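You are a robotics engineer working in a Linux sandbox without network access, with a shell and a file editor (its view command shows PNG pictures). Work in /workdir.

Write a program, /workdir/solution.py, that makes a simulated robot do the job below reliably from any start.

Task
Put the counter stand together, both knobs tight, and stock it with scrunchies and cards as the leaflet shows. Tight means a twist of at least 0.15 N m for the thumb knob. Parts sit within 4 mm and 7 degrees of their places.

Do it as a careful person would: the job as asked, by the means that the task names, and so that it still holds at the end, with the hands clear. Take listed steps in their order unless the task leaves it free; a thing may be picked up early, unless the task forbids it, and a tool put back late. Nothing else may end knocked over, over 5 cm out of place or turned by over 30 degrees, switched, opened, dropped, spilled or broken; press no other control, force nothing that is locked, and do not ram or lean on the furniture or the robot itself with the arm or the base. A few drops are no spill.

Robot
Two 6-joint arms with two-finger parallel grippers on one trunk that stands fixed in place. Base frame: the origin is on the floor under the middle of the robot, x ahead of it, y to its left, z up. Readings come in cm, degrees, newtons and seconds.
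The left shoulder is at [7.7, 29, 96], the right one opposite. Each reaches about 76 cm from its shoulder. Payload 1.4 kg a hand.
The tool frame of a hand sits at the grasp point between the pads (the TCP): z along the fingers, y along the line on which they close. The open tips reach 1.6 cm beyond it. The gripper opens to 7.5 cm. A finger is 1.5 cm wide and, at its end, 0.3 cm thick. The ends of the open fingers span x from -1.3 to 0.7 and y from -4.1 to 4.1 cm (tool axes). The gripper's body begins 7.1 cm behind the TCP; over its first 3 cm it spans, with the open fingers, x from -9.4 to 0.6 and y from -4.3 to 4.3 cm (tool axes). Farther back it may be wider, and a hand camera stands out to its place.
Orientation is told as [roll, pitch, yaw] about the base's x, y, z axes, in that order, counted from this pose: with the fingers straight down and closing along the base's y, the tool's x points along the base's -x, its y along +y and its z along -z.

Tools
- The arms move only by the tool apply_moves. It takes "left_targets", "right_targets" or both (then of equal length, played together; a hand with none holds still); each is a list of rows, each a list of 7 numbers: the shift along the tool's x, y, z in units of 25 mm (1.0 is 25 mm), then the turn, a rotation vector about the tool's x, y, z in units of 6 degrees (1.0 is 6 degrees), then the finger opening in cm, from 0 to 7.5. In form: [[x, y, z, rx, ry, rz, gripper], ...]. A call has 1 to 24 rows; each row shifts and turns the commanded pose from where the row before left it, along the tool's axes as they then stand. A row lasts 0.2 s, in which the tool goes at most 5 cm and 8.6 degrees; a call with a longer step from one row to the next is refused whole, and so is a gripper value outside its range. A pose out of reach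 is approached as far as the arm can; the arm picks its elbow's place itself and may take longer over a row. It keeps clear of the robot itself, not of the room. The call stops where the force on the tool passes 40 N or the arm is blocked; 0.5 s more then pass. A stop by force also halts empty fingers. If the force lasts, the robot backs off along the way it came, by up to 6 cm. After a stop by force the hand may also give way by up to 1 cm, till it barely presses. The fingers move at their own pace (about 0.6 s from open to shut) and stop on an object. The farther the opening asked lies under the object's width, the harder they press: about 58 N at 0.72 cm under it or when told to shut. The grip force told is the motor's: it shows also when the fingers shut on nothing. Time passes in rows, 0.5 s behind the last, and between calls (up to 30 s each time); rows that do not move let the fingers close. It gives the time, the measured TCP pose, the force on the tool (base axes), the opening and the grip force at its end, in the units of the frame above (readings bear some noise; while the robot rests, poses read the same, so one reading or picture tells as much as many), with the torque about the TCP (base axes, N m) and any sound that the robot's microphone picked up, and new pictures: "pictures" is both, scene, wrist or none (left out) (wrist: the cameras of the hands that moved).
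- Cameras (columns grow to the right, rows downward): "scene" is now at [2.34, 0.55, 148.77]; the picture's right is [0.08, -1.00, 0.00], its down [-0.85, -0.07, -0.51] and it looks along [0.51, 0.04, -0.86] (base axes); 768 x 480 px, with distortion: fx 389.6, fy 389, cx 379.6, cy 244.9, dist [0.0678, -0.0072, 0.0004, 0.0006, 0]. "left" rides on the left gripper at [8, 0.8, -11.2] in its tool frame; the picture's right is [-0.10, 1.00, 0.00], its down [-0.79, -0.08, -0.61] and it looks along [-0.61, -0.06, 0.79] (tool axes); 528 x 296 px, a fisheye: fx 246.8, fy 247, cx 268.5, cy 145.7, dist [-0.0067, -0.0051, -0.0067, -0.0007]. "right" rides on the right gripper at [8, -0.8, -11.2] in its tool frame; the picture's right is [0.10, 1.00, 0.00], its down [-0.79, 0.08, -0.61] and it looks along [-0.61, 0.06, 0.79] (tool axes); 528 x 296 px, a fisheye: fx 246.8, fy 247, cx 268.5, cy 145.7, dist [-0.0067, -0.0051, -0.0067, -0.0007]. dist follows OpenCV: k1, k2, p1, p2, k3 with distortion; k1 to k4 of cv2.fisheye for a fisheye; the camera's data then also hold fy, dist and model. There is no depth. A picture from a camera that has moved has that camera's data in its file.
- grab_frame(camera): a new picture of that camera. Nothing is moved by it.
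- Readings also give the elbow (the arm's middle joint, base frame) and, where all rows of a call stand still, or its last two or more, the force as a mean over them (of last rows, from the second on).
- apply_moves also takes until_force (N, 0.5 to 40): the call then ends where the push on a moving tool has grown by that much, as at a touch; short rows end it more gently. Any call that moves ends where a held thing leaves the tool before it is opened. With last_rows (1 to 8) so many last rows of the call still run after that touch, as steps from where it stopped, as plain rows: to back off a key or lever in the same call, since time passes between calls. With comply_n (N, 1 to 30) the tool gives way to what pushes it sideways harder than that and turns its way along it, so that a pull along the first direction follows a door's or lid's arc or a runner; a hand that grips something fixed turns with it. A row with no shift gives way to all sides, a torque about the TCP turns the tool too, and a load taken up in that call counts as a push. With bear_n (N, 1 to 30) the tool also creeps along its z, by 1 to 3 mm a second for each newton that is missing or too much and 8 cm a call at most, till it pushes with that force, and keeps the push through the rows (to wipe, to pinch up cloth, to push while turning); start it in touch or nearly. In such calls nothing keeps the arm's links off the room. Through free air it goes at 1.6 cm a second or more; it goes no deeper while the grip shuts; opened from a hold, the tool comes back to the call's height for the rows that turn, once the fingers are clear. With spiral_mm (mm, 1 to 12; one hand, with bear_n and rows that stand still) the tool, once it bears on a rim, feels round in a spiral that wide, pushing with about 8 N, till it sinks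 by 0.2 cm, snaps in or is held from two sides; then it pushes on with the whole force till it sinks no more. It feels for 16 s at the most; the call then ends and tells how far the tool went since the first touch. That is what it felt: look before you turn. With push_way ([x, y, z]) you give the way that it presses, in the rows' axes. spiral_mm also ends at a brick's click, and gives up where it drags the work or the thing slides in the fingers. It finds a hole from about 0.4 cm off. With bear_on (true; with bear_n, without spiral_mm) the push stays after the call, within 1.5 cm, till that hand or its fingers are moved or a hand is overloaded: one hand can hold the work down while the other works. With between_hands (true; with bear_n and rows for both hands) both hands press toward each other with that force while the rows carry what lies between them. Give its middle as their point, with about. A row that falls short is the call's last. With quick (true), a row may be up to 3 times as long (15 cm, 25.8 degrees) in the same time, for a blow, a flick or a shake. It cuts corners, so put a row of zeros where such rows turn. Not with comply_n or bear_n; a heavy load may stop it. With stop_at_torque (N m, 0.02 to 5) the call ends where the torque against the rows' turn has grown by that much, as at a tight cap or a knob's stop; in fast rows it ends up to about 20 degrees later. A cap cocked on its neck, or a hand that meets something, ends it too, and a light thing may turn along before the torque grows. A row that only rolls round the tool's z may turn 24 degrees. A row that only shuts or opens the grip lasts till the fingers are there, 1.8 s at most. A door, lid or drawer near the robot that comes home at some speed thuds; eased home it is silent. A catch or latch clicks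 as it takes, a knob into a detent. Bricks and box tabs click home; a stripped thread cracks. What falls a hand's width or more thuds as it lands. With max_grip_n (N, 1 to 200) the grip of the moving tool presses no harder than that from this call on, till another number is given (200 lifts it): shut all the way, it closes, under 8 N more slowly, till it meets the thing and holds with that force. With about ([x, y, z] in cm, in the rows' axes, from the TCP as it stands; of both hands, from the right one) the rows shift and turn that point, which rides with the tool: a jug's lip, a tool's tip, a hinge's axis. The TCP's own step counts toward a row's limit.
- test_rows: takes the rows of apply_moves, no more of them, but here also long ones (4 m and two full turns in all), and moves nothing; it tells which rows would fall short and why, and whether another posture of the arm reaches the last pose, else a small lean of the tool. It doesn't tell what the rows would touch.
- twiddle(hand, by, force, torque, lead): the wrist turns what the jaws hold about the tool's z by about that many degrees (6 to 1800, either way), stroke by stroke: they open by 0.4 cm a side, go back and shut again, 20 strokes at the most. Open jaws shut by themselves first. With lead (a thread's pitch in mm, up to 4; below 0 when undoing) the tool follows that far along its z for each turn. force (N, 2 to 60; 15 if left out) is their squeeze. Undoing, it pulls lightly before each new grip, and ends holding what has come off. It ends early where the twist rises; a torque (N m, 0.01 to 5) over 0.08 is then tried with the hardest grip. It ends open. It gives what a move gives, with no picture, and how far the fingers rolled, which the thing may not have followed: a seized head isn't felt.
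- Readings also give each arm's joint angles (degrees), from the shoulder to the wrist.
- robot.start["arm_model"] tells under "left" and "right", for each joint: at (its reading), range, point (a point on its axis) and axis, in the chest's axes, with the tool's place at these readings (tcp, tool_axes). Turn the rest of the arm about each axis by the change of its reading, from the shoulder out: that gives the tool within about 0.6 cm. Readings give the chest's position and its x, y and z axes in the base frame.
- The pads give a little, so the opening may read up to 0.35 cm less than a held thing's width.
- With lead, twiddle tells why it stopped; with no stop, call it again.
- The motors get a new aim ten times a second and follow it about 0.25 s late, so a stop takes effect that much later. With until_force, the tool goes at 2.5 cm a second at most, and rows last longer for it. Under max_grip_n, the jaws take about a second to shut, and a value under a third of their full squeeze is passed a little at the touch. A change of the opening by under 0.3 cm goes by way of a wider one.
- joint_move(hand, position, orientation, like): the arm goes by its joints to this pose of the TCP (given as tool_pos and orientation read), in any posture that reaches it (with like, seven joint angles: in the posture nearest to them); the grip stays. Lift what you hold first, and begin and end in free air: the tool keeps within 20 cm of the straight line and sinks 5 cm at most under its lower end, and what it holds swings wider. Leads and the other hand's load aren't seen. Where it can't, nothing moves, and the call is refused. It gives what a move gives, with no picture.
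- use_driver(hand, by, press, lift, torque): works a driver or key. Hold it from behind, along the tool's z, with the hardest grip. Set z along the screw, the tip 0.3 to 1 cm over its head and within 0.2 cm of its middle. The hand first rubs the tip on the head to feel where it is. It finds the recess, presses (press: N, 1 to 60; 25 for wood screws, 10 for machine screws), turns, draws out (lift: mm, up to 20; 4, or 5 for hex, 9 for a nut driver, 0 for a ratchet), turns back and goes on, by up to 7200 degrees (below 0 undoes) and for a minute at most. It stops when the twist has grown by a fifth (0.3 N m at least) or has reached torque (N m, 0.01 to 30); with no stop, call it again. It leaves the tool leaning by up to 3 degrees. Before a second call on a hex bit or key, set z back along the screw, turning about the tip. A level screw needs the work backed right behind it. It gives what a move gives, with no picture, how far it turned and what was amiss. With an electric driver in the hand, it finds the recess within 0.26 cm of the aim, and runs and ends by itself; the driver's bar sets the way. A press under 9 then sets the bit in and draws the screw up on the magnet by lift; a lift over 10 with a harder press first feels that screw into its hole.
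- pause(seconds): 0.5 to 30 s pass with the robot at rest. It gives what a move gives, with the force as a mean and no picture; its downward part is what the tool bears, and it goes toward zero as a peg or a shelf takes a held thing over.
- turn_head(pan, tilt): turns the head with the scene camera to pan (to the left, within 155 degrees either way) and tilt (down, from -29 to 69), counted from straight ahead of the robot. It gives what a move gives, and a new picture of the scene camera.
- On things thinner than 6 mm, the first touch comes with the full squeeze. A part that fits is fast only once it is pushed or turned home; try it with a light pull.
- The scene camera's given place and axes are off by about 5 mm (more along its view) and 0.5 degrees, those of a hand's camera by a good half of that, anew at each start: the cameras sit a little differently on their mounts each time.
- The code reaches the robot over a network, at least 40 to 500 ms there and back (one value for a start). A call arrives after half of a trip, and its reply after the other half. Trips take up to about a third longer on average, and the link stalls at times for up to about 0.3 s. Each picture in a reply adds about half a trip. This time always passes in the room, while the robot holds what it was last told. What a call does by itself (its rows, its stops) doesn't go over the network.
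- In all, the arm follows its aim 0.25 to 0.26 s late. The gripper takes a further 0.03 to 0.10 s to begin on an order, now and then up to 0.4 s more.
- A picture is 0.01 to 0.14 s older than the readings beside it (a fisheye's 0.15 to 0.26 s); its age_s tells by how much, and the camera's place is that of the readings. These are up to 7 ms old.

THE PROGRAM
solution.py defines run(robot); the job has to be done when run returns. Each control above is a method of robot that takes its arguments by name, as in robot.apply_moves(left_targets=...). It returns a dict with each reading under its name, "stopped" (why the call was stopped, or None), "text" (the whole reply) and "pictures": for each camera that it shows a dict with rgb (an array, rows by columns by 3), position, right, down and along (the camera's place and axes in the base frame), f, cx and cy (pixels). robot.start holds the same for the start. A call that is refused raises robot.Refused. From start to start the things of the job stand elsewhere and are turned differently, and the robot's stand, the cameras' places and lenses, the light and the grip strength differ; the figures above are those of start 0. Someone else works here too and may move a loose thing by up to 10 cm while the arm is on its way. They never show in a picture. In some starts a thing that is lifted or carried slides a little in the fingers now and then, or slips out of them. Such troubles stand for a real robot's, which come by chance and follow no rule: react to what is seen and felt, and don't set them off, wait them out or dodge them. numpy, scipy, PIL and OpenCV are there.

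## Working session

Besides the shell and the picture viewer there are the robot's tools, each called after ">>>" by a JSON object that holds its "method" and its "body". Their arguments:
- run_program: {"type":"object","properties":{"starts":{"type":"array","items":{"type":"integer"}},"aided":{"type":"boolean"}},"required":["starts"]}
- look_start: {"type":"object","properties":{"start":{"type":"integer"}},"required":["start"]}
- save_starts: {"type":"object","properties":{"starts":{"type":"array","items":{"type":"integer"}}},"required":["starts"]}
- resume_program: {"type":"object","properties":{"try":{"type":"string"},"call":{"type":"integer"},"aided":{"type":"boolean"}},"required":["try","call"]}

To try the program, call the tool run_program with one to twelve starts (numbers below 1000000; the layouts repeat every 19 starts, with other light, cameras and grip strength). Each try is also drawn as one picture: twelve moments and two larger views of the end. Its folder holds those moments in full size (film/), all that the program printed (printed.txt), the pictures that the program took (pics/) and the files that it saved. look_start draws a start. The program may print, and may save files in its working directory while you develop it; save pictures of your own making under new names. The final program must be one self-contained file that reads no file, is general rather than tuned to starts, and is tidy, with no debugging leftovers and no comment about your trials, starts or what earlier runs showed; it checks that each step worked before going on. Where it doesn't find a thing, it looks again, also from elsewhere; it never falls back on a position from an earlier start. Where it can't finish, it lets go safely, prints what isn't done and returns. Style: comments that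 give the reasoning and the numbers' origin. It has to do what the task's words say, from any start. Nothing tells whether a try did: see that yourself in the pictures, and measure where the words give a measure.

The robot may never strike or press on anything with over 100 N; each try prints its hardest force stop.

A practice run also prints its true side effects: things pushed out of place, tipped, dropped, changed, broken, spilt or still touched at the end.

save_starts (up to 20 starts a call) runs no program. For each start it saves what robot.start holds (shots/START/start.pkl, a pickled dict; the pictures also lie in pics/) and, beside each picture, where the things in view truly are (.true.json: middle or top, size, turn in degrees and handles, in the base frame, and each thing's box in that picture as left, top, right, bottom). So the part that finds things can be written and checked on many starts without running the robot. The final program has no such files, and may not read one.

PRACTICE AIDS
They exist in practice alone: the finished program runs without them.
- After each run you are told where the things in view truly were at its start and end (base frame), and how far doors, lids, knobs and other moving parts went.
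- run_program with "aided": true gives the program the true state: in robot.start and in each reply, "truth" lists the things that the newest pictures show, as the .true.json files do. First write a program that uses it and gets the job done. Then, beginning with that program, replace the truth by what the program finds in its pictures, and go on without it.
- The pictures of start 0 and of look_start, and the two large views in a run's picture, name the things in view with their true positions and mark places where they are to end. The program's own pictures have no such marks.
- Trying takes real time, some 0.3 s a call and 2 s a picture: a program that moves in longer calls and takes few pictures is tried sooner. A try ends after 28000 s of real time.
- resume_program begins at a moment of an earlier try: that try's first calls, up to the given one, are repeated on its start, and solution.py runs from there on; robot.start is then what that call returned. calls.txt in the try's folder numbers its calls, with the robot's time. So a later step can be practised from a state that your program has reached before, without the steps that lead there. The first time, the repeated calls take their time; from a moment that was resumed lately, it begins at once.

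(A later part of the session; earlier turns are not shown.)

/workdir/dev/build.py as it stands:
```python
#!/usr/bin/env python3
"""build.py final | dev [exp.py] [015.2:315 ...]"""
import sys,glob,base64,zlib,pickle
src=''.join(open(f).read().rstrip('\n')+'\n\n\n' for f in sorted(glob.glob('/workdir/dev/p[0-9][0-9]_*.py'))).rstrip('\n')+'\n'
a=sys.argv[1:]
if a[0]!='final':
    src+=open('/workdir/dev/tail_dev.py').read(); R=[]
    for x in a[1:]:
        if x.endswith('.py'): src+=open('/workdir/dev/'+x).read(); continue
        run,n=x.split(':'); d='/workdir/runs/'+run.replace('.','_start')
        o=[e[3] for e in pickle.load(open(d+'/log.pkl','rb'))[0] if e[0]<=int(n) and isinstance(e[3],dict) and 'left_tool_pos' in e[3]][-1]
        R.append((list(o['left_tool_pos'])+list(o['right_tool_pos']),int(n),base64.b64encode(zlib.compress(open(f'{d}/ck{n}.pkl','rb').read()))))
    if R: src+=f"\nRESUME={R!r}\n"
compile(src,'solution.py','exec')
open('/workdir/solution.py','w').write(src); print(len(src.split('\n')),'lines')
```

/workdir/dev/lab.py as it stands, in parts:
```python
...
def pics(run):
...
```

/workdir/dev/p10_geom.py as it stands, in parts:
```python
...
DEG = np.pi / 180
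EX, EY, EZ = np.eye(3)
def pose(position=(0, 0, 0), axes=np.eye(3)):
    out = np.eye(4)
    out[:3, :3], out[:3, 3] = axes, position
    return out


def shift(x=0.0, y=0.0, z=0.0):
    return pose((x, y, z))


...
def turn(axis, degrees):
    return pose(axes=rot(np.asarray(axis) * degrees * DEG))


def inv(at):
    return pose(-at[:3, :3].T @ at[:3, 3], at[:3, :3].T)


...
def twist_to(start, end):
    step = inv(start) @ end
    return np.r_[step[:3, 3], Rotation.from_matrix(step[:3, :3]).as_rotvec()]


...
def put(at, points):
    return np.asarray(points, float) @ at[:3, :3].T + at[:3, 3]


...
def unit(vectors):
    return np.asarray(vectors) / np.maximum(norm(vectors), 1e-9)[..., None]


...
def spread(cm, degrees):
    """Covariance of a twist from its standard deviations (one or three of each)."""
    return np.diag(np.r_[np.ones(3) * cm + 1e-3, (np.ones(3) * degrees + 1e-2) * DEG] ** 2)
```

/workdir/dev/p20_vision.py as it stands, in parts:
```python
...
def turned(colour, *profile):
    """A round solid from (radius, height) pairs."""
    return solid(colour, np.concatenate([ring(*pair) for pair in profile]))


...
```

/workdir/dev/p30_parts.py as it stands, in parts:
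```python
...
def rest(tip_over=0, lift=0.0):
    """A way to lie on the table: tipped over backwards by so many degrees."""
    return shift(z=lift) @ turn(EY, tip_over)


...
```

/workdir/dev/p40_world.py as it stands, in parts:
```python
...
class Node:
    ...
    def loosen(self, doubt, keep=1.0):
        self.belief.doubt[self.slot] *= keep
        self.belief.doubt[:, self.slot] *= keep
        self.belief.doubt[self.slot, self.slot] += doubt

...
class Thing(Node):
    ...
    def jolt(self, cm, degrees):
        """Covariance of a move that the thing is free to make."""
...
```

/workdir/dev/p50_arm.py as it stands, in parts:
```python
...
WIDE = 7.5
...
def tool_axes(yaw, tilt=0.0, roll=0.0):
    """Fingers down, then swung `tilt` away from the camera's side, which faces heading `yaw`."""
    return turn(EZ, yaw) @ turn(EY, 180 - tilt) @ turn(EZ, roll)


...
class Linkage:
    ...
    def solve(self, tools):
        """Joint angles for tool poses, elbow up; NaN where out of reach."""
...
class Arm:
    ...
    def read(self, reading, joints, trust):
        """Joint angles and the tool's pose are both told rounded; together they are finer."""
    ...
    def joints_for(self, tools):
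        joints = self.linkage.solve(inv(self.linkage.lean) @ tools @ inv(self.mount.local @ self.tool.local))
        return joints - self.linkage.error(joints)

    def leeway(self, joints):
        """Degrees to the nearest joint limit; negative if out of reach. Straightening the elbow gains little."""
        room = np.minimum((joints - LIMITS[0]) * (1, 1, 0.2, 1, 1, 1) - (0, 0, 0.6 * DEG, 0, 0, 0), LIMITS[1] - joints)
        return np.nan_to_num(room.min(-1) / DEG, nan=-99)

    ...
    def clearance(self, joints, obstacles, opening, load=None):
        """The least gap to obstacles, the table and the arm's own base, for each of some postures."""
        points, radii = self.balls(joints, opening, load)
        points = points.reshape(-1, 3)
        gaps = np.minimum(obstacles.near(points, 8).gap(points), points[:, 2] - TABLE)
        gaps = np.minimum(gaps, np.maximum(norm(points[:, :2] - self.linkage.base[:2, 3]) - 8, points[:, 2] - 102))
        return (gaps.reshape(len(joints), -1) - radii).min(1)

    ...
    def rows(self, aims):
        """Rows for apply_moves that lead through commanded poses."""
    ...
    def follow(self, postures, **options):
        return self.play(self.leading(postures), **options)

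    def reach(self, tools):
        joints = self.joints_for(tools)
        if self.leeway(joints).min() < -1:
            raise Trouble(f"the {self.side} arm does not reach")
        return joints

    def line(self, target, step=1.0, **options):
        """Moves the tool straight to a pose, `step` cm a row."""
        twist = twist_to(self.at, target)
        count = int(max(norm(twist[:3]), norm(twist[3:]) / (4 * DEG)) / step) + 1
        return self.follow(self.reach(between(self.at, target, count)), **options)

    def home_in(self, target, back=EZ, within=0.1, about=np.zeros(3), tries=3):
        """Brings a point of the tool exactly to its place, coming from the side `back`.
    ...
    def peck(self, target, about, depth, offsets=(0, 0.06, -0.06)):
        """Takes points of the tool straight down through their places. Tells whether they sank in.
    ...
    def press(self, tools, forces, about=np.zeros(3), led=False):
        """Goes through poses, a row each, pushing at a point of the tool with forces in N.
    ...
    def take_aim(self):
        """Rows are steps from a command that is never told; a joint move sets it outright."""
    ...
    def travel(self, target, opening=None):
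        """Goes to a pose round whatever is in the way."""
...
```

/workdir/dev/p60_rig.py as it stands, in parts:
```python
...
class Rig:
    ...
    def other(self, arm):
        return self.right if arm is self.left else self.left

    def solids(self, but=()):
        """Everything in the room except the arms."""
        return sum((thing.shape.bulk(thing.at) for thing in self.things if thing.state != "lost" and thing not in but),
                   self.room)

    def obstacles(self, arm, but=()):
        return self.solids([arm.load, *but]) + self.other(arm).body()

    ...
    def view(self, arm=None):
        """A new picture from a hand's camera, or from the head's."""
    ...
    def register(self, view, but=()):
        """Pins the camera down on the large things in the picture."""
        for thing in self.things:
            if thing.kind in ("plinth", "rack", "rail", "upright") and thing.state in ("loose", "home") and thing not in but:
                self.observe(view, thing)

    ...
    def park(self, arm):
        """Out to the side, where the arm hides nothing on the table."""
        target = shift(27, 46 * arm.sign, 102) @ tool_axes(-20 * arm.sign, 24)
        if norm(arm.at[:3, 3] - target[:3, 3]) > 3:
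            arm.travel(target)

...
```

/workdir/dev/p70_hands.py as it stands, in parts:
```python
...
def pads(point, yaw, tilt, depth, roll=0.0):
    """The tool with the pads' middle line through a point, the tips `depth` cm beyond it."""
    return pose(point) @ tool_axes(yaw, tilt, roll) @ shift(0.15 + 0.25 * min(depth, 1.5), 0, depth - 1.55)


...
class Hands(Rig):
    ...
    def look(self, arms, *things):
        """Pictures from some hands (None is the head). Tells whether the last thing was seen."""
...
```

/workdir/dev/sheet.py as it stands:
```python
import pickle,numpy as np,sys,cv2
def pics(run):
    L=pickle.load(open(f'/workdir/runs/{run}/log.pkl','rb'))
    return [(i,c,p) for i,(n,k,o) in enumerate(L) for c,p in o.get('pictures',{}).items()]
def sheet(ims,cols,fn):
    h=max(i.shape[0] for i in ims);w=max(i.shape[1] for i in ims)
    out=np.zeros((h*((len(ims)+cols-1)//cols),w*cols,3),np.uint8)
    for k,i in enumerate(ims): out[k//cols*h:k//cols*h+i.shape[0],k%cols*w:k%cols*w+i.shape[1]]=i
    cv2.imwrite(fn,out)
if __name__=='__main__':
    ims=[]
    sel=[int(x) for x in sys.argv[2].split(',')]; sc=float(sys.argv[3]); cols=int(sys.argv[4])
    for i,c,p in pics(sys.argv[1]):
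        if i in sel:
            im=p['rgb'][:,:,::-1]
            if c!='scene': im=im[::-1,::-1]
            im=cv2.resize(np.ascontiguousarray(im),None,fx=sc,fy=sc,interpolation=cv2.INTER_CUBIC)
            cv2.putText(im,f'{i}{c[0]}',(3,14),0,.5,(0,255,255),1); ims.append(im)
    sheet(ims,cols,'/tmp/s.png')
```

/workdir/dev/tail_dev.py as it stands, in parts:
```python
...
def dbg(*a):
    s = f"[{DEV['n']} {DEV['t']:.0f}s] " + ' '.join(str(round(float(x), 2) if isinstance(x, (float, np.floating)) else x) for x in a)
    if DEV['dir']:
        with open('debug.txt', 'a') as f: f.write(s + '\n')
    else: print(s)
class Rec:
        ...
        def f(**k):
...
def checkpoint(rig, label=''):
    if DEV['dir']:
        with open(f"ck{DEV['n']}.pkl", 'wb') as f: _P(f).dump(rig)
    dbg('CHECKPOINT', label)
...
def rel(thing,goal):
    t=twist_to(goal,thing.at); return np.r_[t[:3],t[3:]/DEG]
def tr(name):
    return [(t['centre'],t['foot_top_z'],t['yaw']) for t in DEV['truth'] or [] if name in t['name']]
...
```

View /tmp/s.png

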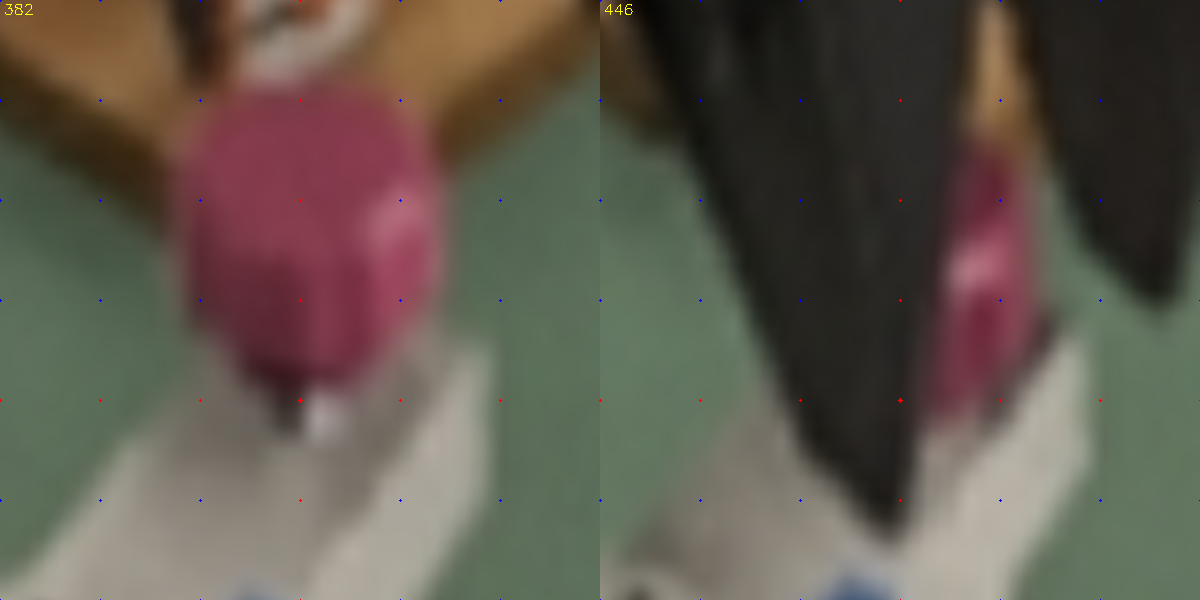

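```bash
cd /workdir/dev; cat > e10.py <<'E'
def experiment(self):
    arm,knob,seat,hi,lo,eyes=self.exp; o=self.other(arm); proud=0.8
    grip=pads((0,0,1.4),0,14,0.8)
    def at(up,yaw): return self.rail.at@seat@shift(z=up)@turn(EZ,yaw)@grip
    up=0.1
    arm.aim_known=False; a=arm.at; arm.take_aim(); dbg('aim',twist_to(a,arm.at))
    for k in range(2):
        arm.follow(arm.reach(np.array([at(up,y) for y in np.linspace(lo,hi,21)])))
        self.view(arm); dbg(tr('knob'))
        arm.grip(0,max_grip_n=200); y=hi
        while y>lo:
            st=20 if k==0 and y>-20 else 4
            y-=st; r=arm.follow(arm.reach(np.array([at(up,y+d) for d in np.arange(st-4,-1,-4)])))
            e=twist_to(at(up,y),arm.at); q=(arm.linkage.solve(arm.aim)-arm.linkage.read)/DEG
            dbg(y,arm.width,arm.torque,e[:3],q[[0,5]],r['right_grip_force'])
            if arm.torque[2]>0.6 or r['stopped'] or k and y<20: self.view(arm); dbg(tr('knob'),tr('plinth')); return
        self.view(arm); dbg(tr('knob'))
        arm.grip(3.6)
E
./build.py dev e10.py 026.16:436
```

```text
1996 lines
```

>>> {"method": "resume_program", "body": {"try": "026_start16", "call": 436, "aided": true}}

```text
start 16: the program ran to its end; ended at 945 s after 44 calls; force stops 0; side effects: stand knob is still touched; picture: runs/027_start16/film.png
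truly, at the start (base frame, cm): stand plinth middle [64.5, -5.6, 75.3], turned -92.0 degrees; stand upright middle [33.5, 4.1, 74.8], turned 97.0 degrees; scrunchie post middle [54.3, 7.3, 78.4], turned -97.0 degrees; stand upright middle [44.6, 9.4, 74.8], turned 97.0 degrees; scrunchie post middle [49.6, -3.2, 78.4], turned -61.0 degrees; hook rail middle [41.9, -19.6, 75.3], turned -87.0 degrees; header card middle [69.6, -43.2, 77.6], turned -105.0 degrees; hang card middle [60.2, -45.1, 78.8], turned -105.0 degrees; hang card middle [56.0, -35.3, 78.8], turned -105.0 degrees; hang card middle [53.8, -43.4, 78.8], turned -105.0 degrees; hang card middle [62.3, -37.0, 78.8], turned -105.0 degrees; stand scrunchie middle [58.6, 30.4, 74.7], turned 115.0 degrees; stand scrunchie middle [45.9, 28.5, 74.7], turned 168.0 degrees; stand scrunchie middle [73.4, 25.6, 74.7], turned -55.0 degrees; stand scrunchie middle [68.9, 41.0, 74.7], turned -155.0 degrees; stand scrunchie middle [44.0, 40.6, 74.7], turned 54.0 degrees
truly, at the end (base frame, cm): stand plinth middle [40.1, 1.4, 75.3], turned -92.0 degrees; stand upright middle [43.8, 12.7, 83.4], turned -2.0 degrees; scrunchie post middle [39.2, 18.9, 79.2], turned -92.0 degrees; stand upright middle [42.4, -10.3, 83.4], turned -8.0 degrees; scrunchie post middle [37.6, -16.2, 79.2], turned -76.0 degrees; hook rail middle [40.6, 1.4, 91.0], turned -95.0 degrees; header card middle [69.6, -43.2, 77.6], turned -105.0 degrees; hang card middle [56.0, -35.3, 78.8], turned -105.0 degrees; hang card middle [53.8, -43.4, 78.8], turned -105.0 degrees; hang card middle [62.3, -37.0, 78.8], turned -105.0 degrees; stand scrunchie middle [39.3, 18.8, 77.3], turned 83.0 degrees; stand scrunchie middle [39.5, 18.8, 78.7],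 turned 137.0 degrees; stand scrunchie middle [38.0, -16.2, 80.1], turned -79.0 degrees; stand scrunchie middle [37.9, -16.4, 77.3], turned 158.0 degrees; stand scrunchie middle [37.9, -16.2, 78.7], turned 7.0 degrees; stand scrunchie middle [39.5, 18.9, 80.1], turned -105.0 degrees
```

```bash
cd /workdir/runs; cat 027*/debug.txt | grep -v "CHECKPOINT $" | cut -d' ' -f3- | cut -c1-260; cd ../dev; cat > /tmp/a.py <<E
exec(open('/workdir/dev/lab.py').read())
ims=[cv2.resize(o['pictures']['right']['rgb'][::-1,::-1,::-1][130:260,190:330],None,fx=4,fy=4,interpolation=cv2.INTER_CUBIC) for n,name,kk,o in pics('027_start16') if name=='grab_frame']
sheet(ims,3,'/tmp/s.png')
E
python3 /tmp/a.py
```

```text
aim [-0.01  0.01  0.   -0.    0.    0.  ]
[([42.4, -10.2, 92.2], [91.2, 93.1], 27.0), ([38.5, -52.6, 74.9], [74.0, 75.9], 100.0)]
58 2.43 [0.03 0.09 0.03] [-0.12  0.13  0.14] [-0.01  0.55] 56.8
38 2.43 [0.01 0.08 0.1 ] [-0.1   0.15  0.14] [0.2  0.55] 57.3
18 2.43 [0.05 0.05 0.1 ] [-0.1   0.07  0.14] [0.23 0.76] 56.5
-2 2.43 [0.07 0.   0.11] [-0.08  0.06  0.14] [0.2  0.33] 56.9
-22 2.43 [ 0.1  -0.06  0.12] [-0.14  0.01  0.11] [0.36 0.53] 56.9
-26 2.43 [ 0.11 -0.04  0.07] [-0.13  0.01  0.12] [0.36 0.63] 56.5
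-30 2.43 [ 0.18 -0.07  0.1 ] [-0.16  0.09  0.12] [0.28 0.49] 56.8
-34 2.43 [ 0.09 -0.06  0.04] [-0.14  0.07  0.12] [0.29 0.56] 56.7
-38 2.43 [ 0.1  -0.06  0.08] [-0.12  0.05  0.11] [0.31 0.6 ] 56.7
-42 2.43 [ 0.11 -0.05  0.08] [-0.15  0.07  0.12] [0.31 0.63] 56.9
-46 2.43 [ 0.18 -0.1   0.06] [-0.12  0.05  0.11] [0.33 0.48] 57.0
-50 2.43 [ 0.24 -0.12  0.09] [-0.14  0.1   0.11] [0.32 0.57] 56.7
-54 2.43 [ 0.19 -0.07  0.08] [-0.12  0.07  0.1 ] [0.33 0.73] 56.3
-58 2.43 [ 0.16 -0.07  0.1 ] [-0.11  0.05  0.09] [0.35 0.51] 56.6
-62 2.43 [ 0.29 -0.04  0.16] [-0.18  0.11  0.08] [0.36 0.67] 57.2
-66 2.43 [ 0.24 -0.06  0.12] [-0.17  0.09  0.08] [0.4  0.78] 57.3
-70 2.43 [ 0.15 -0.1   0.11] [-0.16  0.07  0.07] [0.39 0.96] 57.2
-74 2.43 [ 0.25 -0.12  0.15] [-0.16  0.09  0.07] [0.35 1.08] 57.1
-78 2.43 [ 0.22 -0.08  0.13] [-0.13  0.12  0.07] [0.32 1.06] 56.8
[]
[([42.4, -10.3, 92.1], [91.2, 93.1], -128.0), ([38.5, -52.6, 74.9], [74.0, 75.9], 100.0)]
74 2.46 [0.1  0.05 0.18] [-0.09  0.04 -0.02] [-0.11  1.35] 57.0
70 2.46 [-0.03  0.07  0.18] [-0.08  0.07 -0.01] [-0.08  1.8 ] 56.9
66 2.46 [-0.03  0.1   0.23] [-0.05  0.09 -0.03] [-0.02  1.49] 57.4
62 2.46 [0.01 0.07 0.22] [-0.06  0.11 -0.03] [0.01 1.82] 56.4
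58 2.46 [0.   0.11 0.3 ] [-0.1   0.15  0.  ] [-0.05  1.88] 57.7
54 2.46 [0.1  0.07 0.34] [-0.07  0.13 -0.  ] [0.04 2.27] 56.6
50 2.46 [0.02 0.1  0.37] [-0.08  0.17  0.01] [0.07 2.3 ] 56.9
46 2.46 [0.1  0.12 0.45] [-0.1   0.18  0.  ] [0.09 2.46] 56.6
42 2.46 [0.04 0.11 0.44] [-0.11  0.19 -0.01] [0.13 2.94] 57.1
38 2.46 [0.11 0.12 0.48] [-0.12  0.2  -0.01] [0.2  3.06] 56.7
34 2.45 [0.02 0.11 0.44] [-0.14  0.18  0.  ] [0.18 2.8 ] 57.3
30 2.44 [0.   0.09 0.41] [-0.15  0.21  0.03] [0.09 2.69] 56.7
26 2.43 [0.01 0.08 0.49] [-0.12  0.19  0.01] [0.13 3.41] 57.2
22 2.43 [0.   0.13 0.56] [-0.07  0.19 -0.02] [0.06 3.4 ] 56.7
18 2.43 [0.02 0.08 0.57] [-0.04  0.16 -0.03] [0.08 3.86] 57.2
[([42.3, -10.3, 92.1], [91.2, 93.1], -175.0)] [([40.1, 1.4, 75.3], [74.0, 76.6], -92.0)]
cpu 0.51
```

View /tmp/s.png

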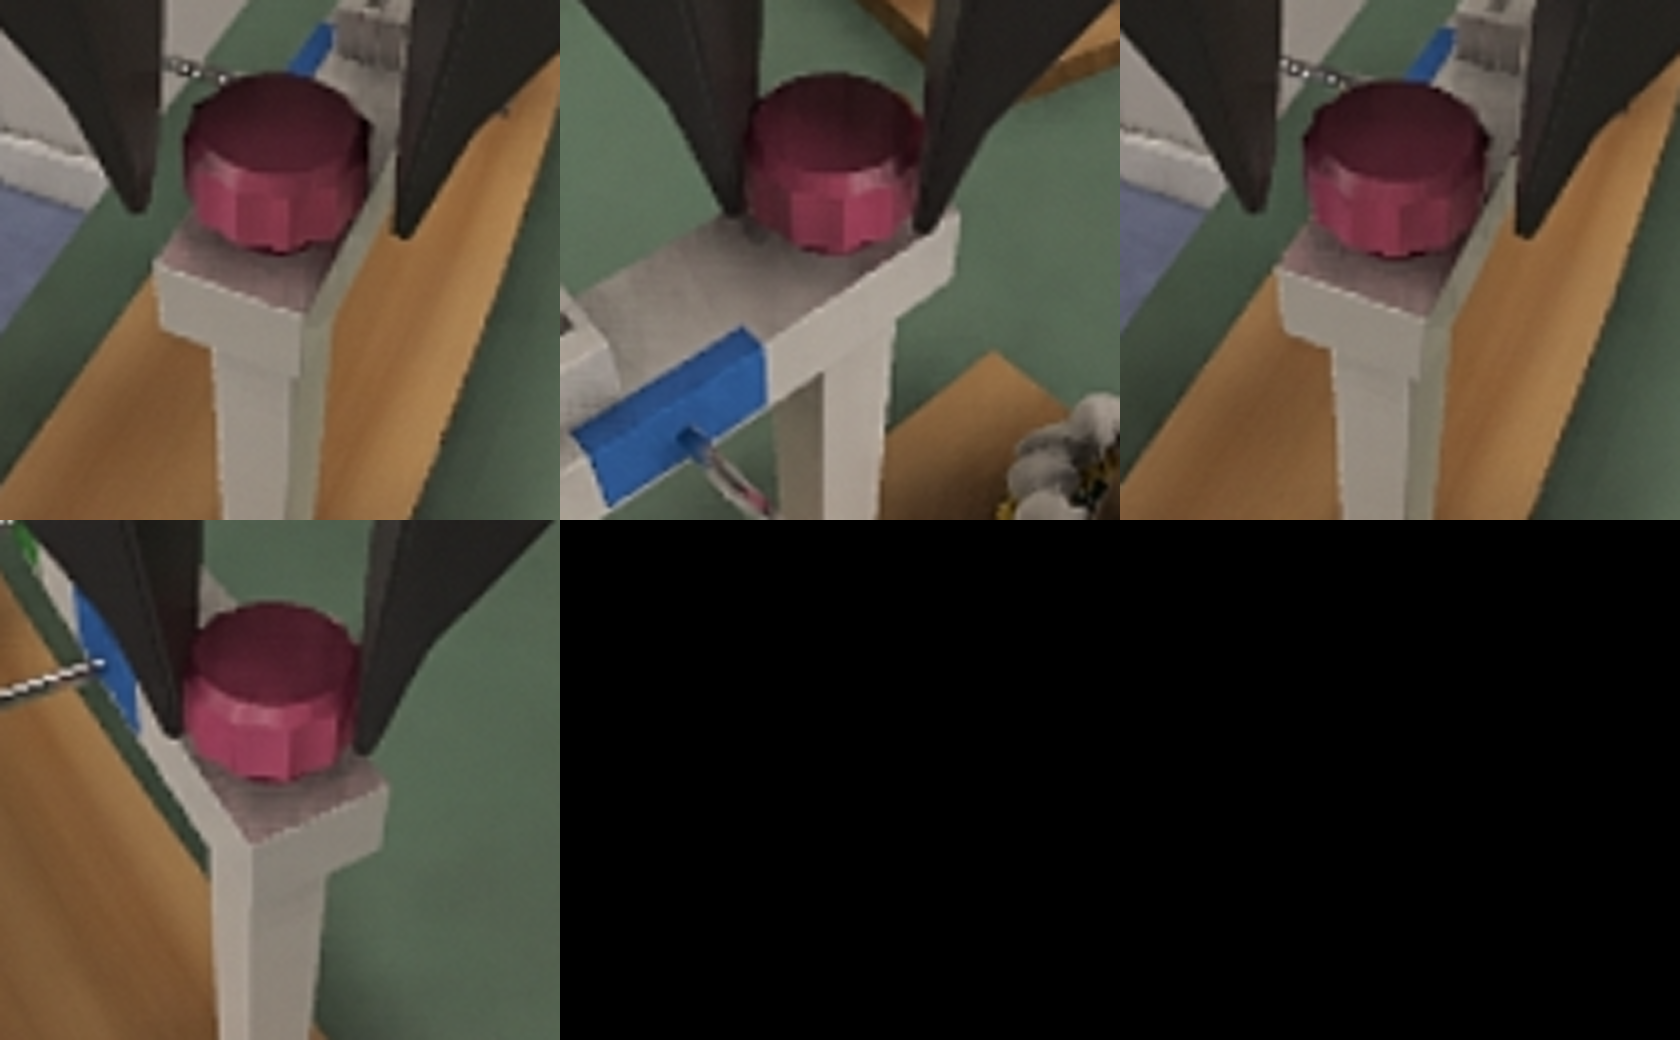

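```bash
cd /workdir/dev; ./E <<'E'
sub('''"knob": (lambda colour: turned(colour, (1.21, 0.1), (1.21, 1.8)), [rest(), rest(90, 1.2)]),''','''"knob": (knob_shape, [rest(), rest(90, 1.2)]),''')
sub('''def card_shape(''','''def knob_shape(colour):
    return turned(colour, (1.23, 0.6), (1.23, 1.75), (1.12, 1.9)) + turned(colour, (0.6, 0), (0.6, 0.7))


def card_shape(''')
sub('''        self.aim_known = False
        self.bracket''','''        self.stale = np.inf
        self.bracket''')
sub("self.aim, self.aim_known = self.reading, False","self.aim, self.stale = self.reading, np.inf")
sub('''a joint move sets it outright."""
        if not self.aim_known:''','''a joint move sets it outright.

        The command also creeps by some tenths of a millimetre in a hundred rows.
        """
        if self.stale > 100:''')
sub('''self.aim, self.goal, self.lead, self.aim_known = aim, goal, np.zeros(6), not reply["stopped"]''','''self.aim, self.goal, self.lead, self.stale = aim, goal, np.zeros(6), np.inf if reply["stopped"] else 0''')
sub('''                             float(self.opening)])
''','''                             float(self.opening)])
        self.stale += len(rows)
''')
sub('''        self.home_in(shift(z=0.8) @ target, within=0.05''','''        self.take_aim()
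        self.home_in(shift(z=0.8) @ target, within=0.05''')
E
cat > e10.py <<'E'
def experiment(self):
    arm,knob,seat,hi,lo,eyes=self.exp; o=self.other(arm); proud=0.8
    def at(up,yaw,x=0,y=0): return self.rail.at@shift(x,y)@seat@shift(z=up)@turn(EZ,yaw)@inv(knob.local)
    for x,y in [(.4,0),(0,.3),(-.3,0),(0,-.2),(.2,0),(0,.12),(-.12,0),(0,0)]:
        arm.line(at(proud+.6,hi))
        knob.loosen(knob.jolt(0.1,3)); self.rail.loosen(spread(.1,.3)); self.look(eyes,knob); dbg('knob',rel(knob,self.rail.at@seat@turn(EZ,hi)),tr('knob')[:1])
        arm.peck(at(proud,hi,x,y),knob.local[:3,3],0.5,(0,))
        arm.press([at(proud-.2,a,x,y) for a in np.arange(hi,lo-1,-7)],-3*EZ,knob.local[:3,3],led=True); z=rel(knob,self.rail.at@seat)[2]
        arm.line(at(proud+.6,lo,x,y),.2); self.view(arm)
        dbg('RESULT',x,y,z,rel(knob,self.rail.at@seat)[2],tr('upright'),tr('rail'))
        arm.line(at(proud-.1,lo,x,y),.2)
        arm.follow(arm.reach(np.array([at(proud-.1+.4*(a>hi-10),a,x,y) for a in np.arange(lo,hi+8,7)])))
E
./build.py dev e10.py 025.16:360
```

```text
1999 lines
```

>>> {"method": "resume_program", "body": {"try": "025_start16", "call": 360, "aided": true}}

```text
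start 16: the program ran to its end; ended at 665 s after 0 calls; force stops 0; side effects: stand knob is still touched; picture: runs/028_start16/film.png
truly, at the start (base frame, cm): stand plinth middle [64.5, -5.6, 75.3], turned -92.0 degrees; stand upright middle [33.5, 4.1, 74.8], turned 97.0 degrees; scrunchie post middle [54.3, 7.3, 78.4], turned -97.0 degrees; stand upright middle [44.6, 9.4, 74.8], turned 97.0 degrees; scrunchie post middle [49.6, -3.2, 78.4], turned -61.0 degrees; hook rail middle [41.9, -19.6, 75.3], turned -87.0 degrees; header card middle [69.6, -43.2, 77.6], turned -105.0 degrees; hang card middle [60.2, -45.1, 78.8], turned -105.0 degrees; hang card middle [56.0, -35.3, 78.8], turned -105.0 degrees; hang card middle [53.8, -43.4, 78.8], turned -105.0 degrees; hang card middle [62.3, -37.0, 78.8], turned -105.0 degrees; stand scrunchie middle [58.6, 30.4, 74.7], turned 115.0 degrees; stand scrunchie middle [45.9, 28.5, 74.7], turned 168.0 degrees; stand scrunchie middle [73.4, 25.6, 74.7], turned -55.0 degrees; stand scrunchie middle [68.9, 41.0, 74.7], turned -155.0 degrees; stand scrunchie middle [44.0, 40.6, 74.7], turned 54.0 degrees
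truly, at the end (base frame, cm): stand plinth middle [40.1, 1.4, 75.3], turned -92.0 degrees; stand upright middle [43.4, 12.7, 83.4], turned -2.0 degrees; scrunchie post middle [39.2, 18.9, 79.2], turned -91.0 degrees; stand upright middle [42.4, -10.2, 83.4], turned -2.0 degrees; scrunchie post middle [37.7, -16.2, 79.2], turned -76.0 degrees; hook rail middle [40.2, 1.5, 90.9], turned -92.0 degrees; hang card middle [56.0, -35.3, 78.8], turned -105.0 degrees; hang card middle [53.8, -43.4, 78.8], turned -105.0 degrees; hang card middle [62.3, -37.0, 78.8], turned -105.0 degrees; stand scrunchie middle [39.3, 18.8, 77.3], turned 83.0 degrees; stand scrunchie middle [39.5, 18.8, 78.7], turned 137.0 degrees; stand scrunchie middle [38.0, -16.2, 80.1], turned -79.0 degrees; stand scrunchie middle [38.0, -16.3, 77.3], turned 158.0 degrees; stand scrunchie middle [37.9, -16.2, 78.7], turned 7.0 degrees; stand scrunchie middle [39.5, 18.9, 80.1], turned -104.0 degrees; thumb knob middle [42.3, -10.0, 93.0], turned -112.0 degrees
^^^^^^^^^^^^^
  File "solution.py", line 1005, in play
    return self.rig.move({self: self.steps(commands)}, **options)
                                ~~~~~~~~~~^^^^^^^^^^
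  File "solution.py", line 993, in steps
    return self.rows(self.linkage.frames(np.clip(commands, *LIMITS))[-1])
           ~~~~~~~~~^^^^^^^^^^^^^^^^^^^^^^^^^^^^^^^^^^^^^^^^^^^^^^^^^^^^^
  File "solution.py", line 979, in rows
    self.stale += len(rows)
    ^^^^^^^^^^
AttributeError: 'Arm' object has no attribute 'stale'
```

```bash
cd /workdir/runs; cat 028*/debug.txt | grep -v "rehearsed" | cut -d' ' -f1,3- | cut -c1-260
```

```text
[360 Traceback (most recent call last):
 File "solution.py", line 1970, in run
   if 'experiment' in globals(): experiment(job)
                                 ~~~~~~~~~~^^^^^
 File "solution.py", line 1989, in experiment
   arm.line(at(proud+.6,hi))
   ~~~~~~~~^^^^^^^^^^^^^^^^^
 File "solution.py", line 1020, in line
   return self.follow(self.reach(between(self.at, target, count)), **options)
          ~~~~~~~~~~~^^^^^^^^^^^^^^^^^^^^^^^^^^^^^^^^^^^^^^^^^^^^^^^^^^^^^^^^
 File "solution.py", line 1008, in follow
   return self.play(self.leading(postures), **options)
          ~~~~~~~~~^^^^^^^^^^^^^^^^^^^^^^^^^^^^^^^^^^^
 File "solution.py", line 1005, in play
   return self.rig.move({self: self.steps(commands)}, **options)
                               ~~~~~~~~~~^^^^^^^^^^
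 File "solution.py", line 993, in steps
   return self.rows(self.linkage.frames(np.clip(commands, *LIMITS))[-1])
          ~~~~~~~~~^^^^^^^^^^^^^^^^^^^^^^^^^^^^^^^^^^^^^^^^^^^^^^^^^^^^^
 File "solution.py", line 979, in rows
   self.stale += len(rows)
   ^^^^^^^^^^
AttributeError: object has no attribute 'stale'

[360 cpu 0.13
```

```bash
cd /workdir/dev; echo "Arm.stale=np.inf" >> tail_dev.py; ./build.py dev e10.py 025.16:360
```

```text
2000 lines
```

>>> {"method": "resume_program", "body": {"try": "025_start16", "call": 360, "aided": true}}

```text
start 16: the program ran to its end; ended at 933 s after 128 calls; force stops 0; side effects: stand knob is still touched; picture: runs/029_start16/film.png
truly, at the start (base frame, cm): stand plinth middle [64.5, -5.6, 75.3], turned -92.0 degrees; stand upright middle [33.5, 4.1, 74.8], turned 97.0 degrees; scrunchie post middle [54.3, 7.3, 78.4], turned -97.0 degrees; stand upright middle [44.6, 9.4, 74.8], turned 97.0 degrees; scrunchie post middle [49.6, -3.2, 78.4], turned -61.0 degrees; hook rail middle [41.9, -19.6, 75.3], turned -87.0 degrees; header card middle [69.6, -43.2, 77.6], turned -105.0 degrees; hang card middle [60.2, -45.1, 78.8], turned -105.0 degrees; hang card middle [56.0, -35.3, 78.8], turned -105.0 degrees; hang card middle [53.8, -43.4, 78.8], turned -105.0 degrees; hang card middle [62.3, -37.0, 78.8], turned -105.0 degrees; stand scrunchie middle [58.6, 30.4, 74.7], turned 115.0 degrees; stand scrunchie middle [45.9, 28.5, 74.7], turned 168.0 degrees; stand scrunchie middle [73.4, 25.6, 74.7], turned -55.0 degrees; stand scrunchie middle [68.9, 41.0, 74.7], turned -155.0 degrees; stand scrunchie middle [44.0, 40.6, 74.7], turned 54.0 degrees
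truly, at the end (base frame, cm): stand plinth middle [40.1, 1.4, 75.3], turned -92.0 degrees; stand upright middle [43.4, 12.7, 83.4], turned -2.0 degrees; scrunchie post middle [39.2, 18.9, 79.2], turned -91.0 degrees; stand upright middle [42.4, -10.3, 83.4], turned -3.0 degrees; scrunchie post middle [37.6, -16.2, 79.2], turned -76.0 degrees; hook rail middle [40.2, 1.4, 90.9], turned -93.0 degrees; hang card middle [56.0, -35.3, 78.8], turned -105.0 degrees; hang card middle [62.3, -37.0, 78.8], turned -105.0 degrees; stand scrunchie middle [39.3, 18.8, 77.3], turned 83.0 degrees; stand scrunchie middle [39.5, 18.8, 78.7], turned 137.0 degrees; stand scrunchie middle [38.0, -16.2, 80.1], turned -79.0 degrees; stand scrunchie middle [37.9, -16.3, 77.3], turned 158.0 degrees; stand scrunchie middle [37.9, -16.2, 78.7], turned 7.0 degrees; stand scrunchie middle [39.5, 18.9, 80.1], turned -105.0 degrees; thumb knob middle [42.3, -10.5, 93.4], turned -112.0 degrees; thumb knob middle [38.5, -52.6, 74.9], turned 100.0 degrees
```

```bash
cd /workdir/runs; cat 029*/debug.txt | grep -v "rehearsed" | cut -d' ' -f1,3- | cut -c1-260
```

```text
[363 knob [ 0.05  0.24  0.92  0.5   0.85 -0.04] [([42.2, -10.1, 93.1], [92.1, 94.1], -112.0)]
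[369   pecked 0 [ 0.1  -0.03 -0.02]
[372 RESULT 0.4 0 0.56 0.95 [([43.4, 12.7, 83.4], [74.8, 92.0], -2.0), ([42.6, -10.3, 83.8], [75.1, 92.4], -5.0)] [([40.3, 1.4, 91.1], [89.6, 92.7], -92.0)]
[378 knob [-0.17 -0.03  1.19 -0.06 -1.34 -0.32] []
[386   pecked 0 [ 0.06  0.01 -0.08]
[389 RESULT 0 0.3 0.5 0.82 [([43.4, 12.8, 83.4], [74.8, 92.0], -2.0), ([42.5, -10.1, 83.7], [75.0, 92.3], -5.0)] [([40.3, 1.5, 91.1], [89.6, 92.6], -92.0)]
[395 knob [ 0.1   0.11  1.14  0.02 -0.25  0.19] [([42.5, -10.2, 93.3], [92.4, 94.3], -113.0)]
[400   pecked 0 [ 0.07  0.06 -0.08]
[403 RESULT -0.3 0 0.53 1.03 [([43.4, 12.8, 83.4], [74.8, 92.0], -2.0), ([42.4, -10.1, 83.9], [75.2, 92.5], -5.0)] [([40.2, 1.5, 91.2], [89.6, 92.8], -92.0)]
[409 knob [ 0.04  0.18  1.41 -0.05 -1.37 -0.26] [([42.4, -10.3, 93.6], [92.6, 94.6], -113.0)]
[416   pecked 0 [ 0.13  0.02 -0.1 ]
[419 RESULT 0 -0.2 0.48 0.84 [([43.4, 12.8, 83.4], [74.8, 92.0], -2.0), ([42.5, -10.2, 83.7], [75.1, 92.3], -5.0)] [([40.2, 1.5, 91.1], [89.6, 92.6], -92.0)]
[425 knob [-0.14  0.04  1.11  0.05 -0.81  0.07] [([42.5, -10.5, 93.3], [92.3, 94.3], -114.0)]
[434   pecked 0 [ 0.02  0.05 -0.33]
[437 RESULT 0.2 0 0.4 1.07 [([43.5, 12.8, 83.4], [74.8, 92.0], -2.0), ([42.6, -10.2, 84.0], [75.4, 92.7], -5.0)] [([40.4, 1.5, 91.3], [89.6, 93.0], -92.0)]
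[443 knob [-0.19  0.    1.    0.18  0.06  0.1 ] [([42.7, -10.5, 93.2], [92.2, 94.2], -115.0)]
[453   pecked 0 [ 0.03  0.14 -0.29]
[456 RESULT 0 0.12 0.43 1.4 [([43.5, 12.8, 83.4], [74.8, 92.0], -2.0), ([42.5, -10.2, 84.3], [75.7, 93.0], -5.0)] [([40.3, 1.6, 91.5], [89.6, 93.3], -92.0)]
[462 knob [-0.04 -0.14  1.4  -0.   -0.61  0.31] [([42.7, -10.3, 93.6], [92.6, 94.6], -116.0)]
[469   pecked 0 [ 0.13  0.12 -0.3 ]
[472 RESULT -0.12 0 0.41 1.06 [([43.4, 12.8, 83.4], [74.8, 92.0], -2.0), ([42.5, -10.2, 84.0], [75.4, 92.6], -5.0)] [([40.3, 1.5, 91.3], [89.6, 93.0], -92.0)]
[478 knob [ 0.1  -0.01  1.21  0.4  -0.22  0.2 ] [([42.3, -10.2, 93.4], [92.5, 94.4], -117.0)]
[482   pecked 0 [ 0.04  0.03 -0.07]
[485 RESULT 0 0 0.47 1.45 [([43.4, 12.7, 83.4], [74.8, 92.0], -2.0), ([42.5, -10.2, 84.4], [75.7, 93.0], -5.0)] [([40.2, 1.5, 91.5], [89.6, 93.4], -92.0)]
[488 cpu 6.0
```

```bash
cd /workdir/dev; cat > e11.py <<'E'
def experiment(self):
    def aim(o,p,cands):
        for yaw,tilt,away in cands:
            t=pose(p)@tool_axes(yaw,tilt)@pose(-o.camera.local[:3,3]-away*unit((-0.38,0,0.92)))
            j=o.joints_for(t[None])
            if o.leeway(j)[0]>2 and o.clearance(j,self.obstacles(o),WIDE)[0]>1.5:
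                o.travel(t,WIDE); self.register(self.view(o)); checkpoint(self,f'{o.side} {yaw} {tilt} {away}'); return
        dbg('none')
    L,R=self.arms; self.park(R)
    aim(L,put(self.rail.at,(-3.5,7.8,1)),itertools.product((-90,-80,-70),(55,50,44,38),(15,18,22)))
    self.park(L)
    aim(R,put(self.rail.at,(-3.5,-7.8,1)),itertools.product((90,80,70),(55,50,44,38),(15,18,22)))
    aim(R,put(self.rail.at,(0,-5,2.7)),itertools.product((0,20,40),(0,10,20),(16,18,22)))
    aim(R,put(self.rack.at,(-7,0,5)),itertools.product((-30,-20,-10),(40,30),(18,22)))
    self.park(R)
    c=self.room.solids[-1][1]; f=c[c[:,2]<75]; f=f[f[:,0]<f[:,0].min()+6].mean(0); dbg(f)
    aim(L,f+(3,0,5),[(y,t,a) for a in (18,21,24,28) for y in (-20,-10,-30) for t in (45,35,25)])
E
./build.py dev e11.py 017.8:505
```

```text
2005 lines
```

>>> {"method": "resume_program", "body": {"try": "017_start8", "call": 505, "aided": true}}

```text
start 8: the program ran to its end; ended at 943 s after 15 calls; force stops 0; side effects: none; picture: runs/030_start8/film.png
truly, at the start (base frame, cm): stand plinth middle [51.8, -1.0, 75.3], turned -84.0 degrees; stand upright middle [23.3, 12.6, 74.8], turned 91.0 degrees; scrunchie post middle [39.6, 16.7, 78.4], turned -109.0 degrees; stand upright middle [32.9, 13.8, 74.8], turned 96.0 degrees; scrunchie post middle [41.6, 10.0, 78.4], turned -92.0 degrees; hook rail middle [33.3, -10.0, 75.3], turned -90.0 degrees; header card middle [49.6, -36.9, 77.6], turned -103.0 degrees; hang card middle [40.3, -39.1, 78.8], turned -103.0 degrees; hang card middle [35.7, -29.4, 78.8], turned -103.0 degrees; hang card middle [33.8, -37.6, 78.8], turned -103.0 degrees; hang card middle [42.1, -30.9, 78.8], turned -103.0 degrees; stand scrunchie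 middle [50.5, 44.7, 74.7], turned -4.0 degrees; stand scrunchie middle [29.6, 28.0, 74.7], turned 32.0 degrees; stand scrunchie middle [62.7, 29.0, 74.7], turned 112.0 degrees; stand scrunchie middle [36.1, 47.6, 74.7], turned 64.0 degrees; stand scrunchie middle [67.5, 39.9, 74.7], turned -25.0 degrees
truly, at the end (base frame, cm): stand plinth middle [39.6, 1.8, 75.3], turned -87.0 degrees; stand upright middle [41.8, 13.4, 83.4], turned 3.0 degrees; scrunchie post middle [36.9, 19.3, 79.2], turned -100.0 degrees; stand upright middle [42.9, -9.6, 83.4], turned -86.0 degrees; scrunchie post middle [38.6, -15.8, 79.2], turned -126.0 degrees; hook rail middle [39.6, 1.9, 90.9], turned -87.0 degrees; header card middle [49.6, -36.9, 77.6], turned -103.0 degrees; hang card middle [40.3, -39.1, 78.8], turned -103.0 degrees; hang card middle [35.7, -29.4, 78.8], turned -103.0 degrees; hang card middle [33.8, -37.6, 78.8], turned -103.0 degrees; hang card middle [42.1, -30.9, 78.8], turned -103.0 degrees; stand scrunchie middle [36.9, 19.1, 77.3], turned -60.0 degrees; stand scrunchie middle [36.9, 19.2, 78.7], turned -32.0 degrees; stand scrunchie middle [38.7, -15.8, 80.1], turned 99.0 degrees; stand scrunchie middle [38.9, -15.6, 77.3], turned 9.0 degrees; stand scrunchie middle [38.7, -15.4, 78.7], turned -36.0 degrees
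```

```bash
cd /workdir/runs; cat 030*/debug.txt | cut -c1-200; cd ../dev; cat > /tmp/a.py <<E
exec(open('/workdir/dev/lab.py').read())
ims=[cv2.resize(list(o['pictures'].values())[0]['rgb'][::-1,::-1,::-1][110:,130:400],None,fx=2.8,fy=2.8,interpolation=cv2.INTER_CUBIC) for n,name,kk,o in pics('030_start8') if name=='grab_frame']
sheet(ims,2,'/tmp/s.png')
E
python3 /tmp/a.py
```

```text
[510 920s] CHECKPOINT left -90 55 18
[513 926s] CHECKPOINT right 90 55 18
[515 931s] CHECKPOINT right 0 20 16
[517 935s] CHECKPOINT right -30 40 22
[518 938s] [65.6  10.27 74.  ]
[520 943s] CHECKPOINT left -20 45 18
[520 943s] cpu 1.11
```

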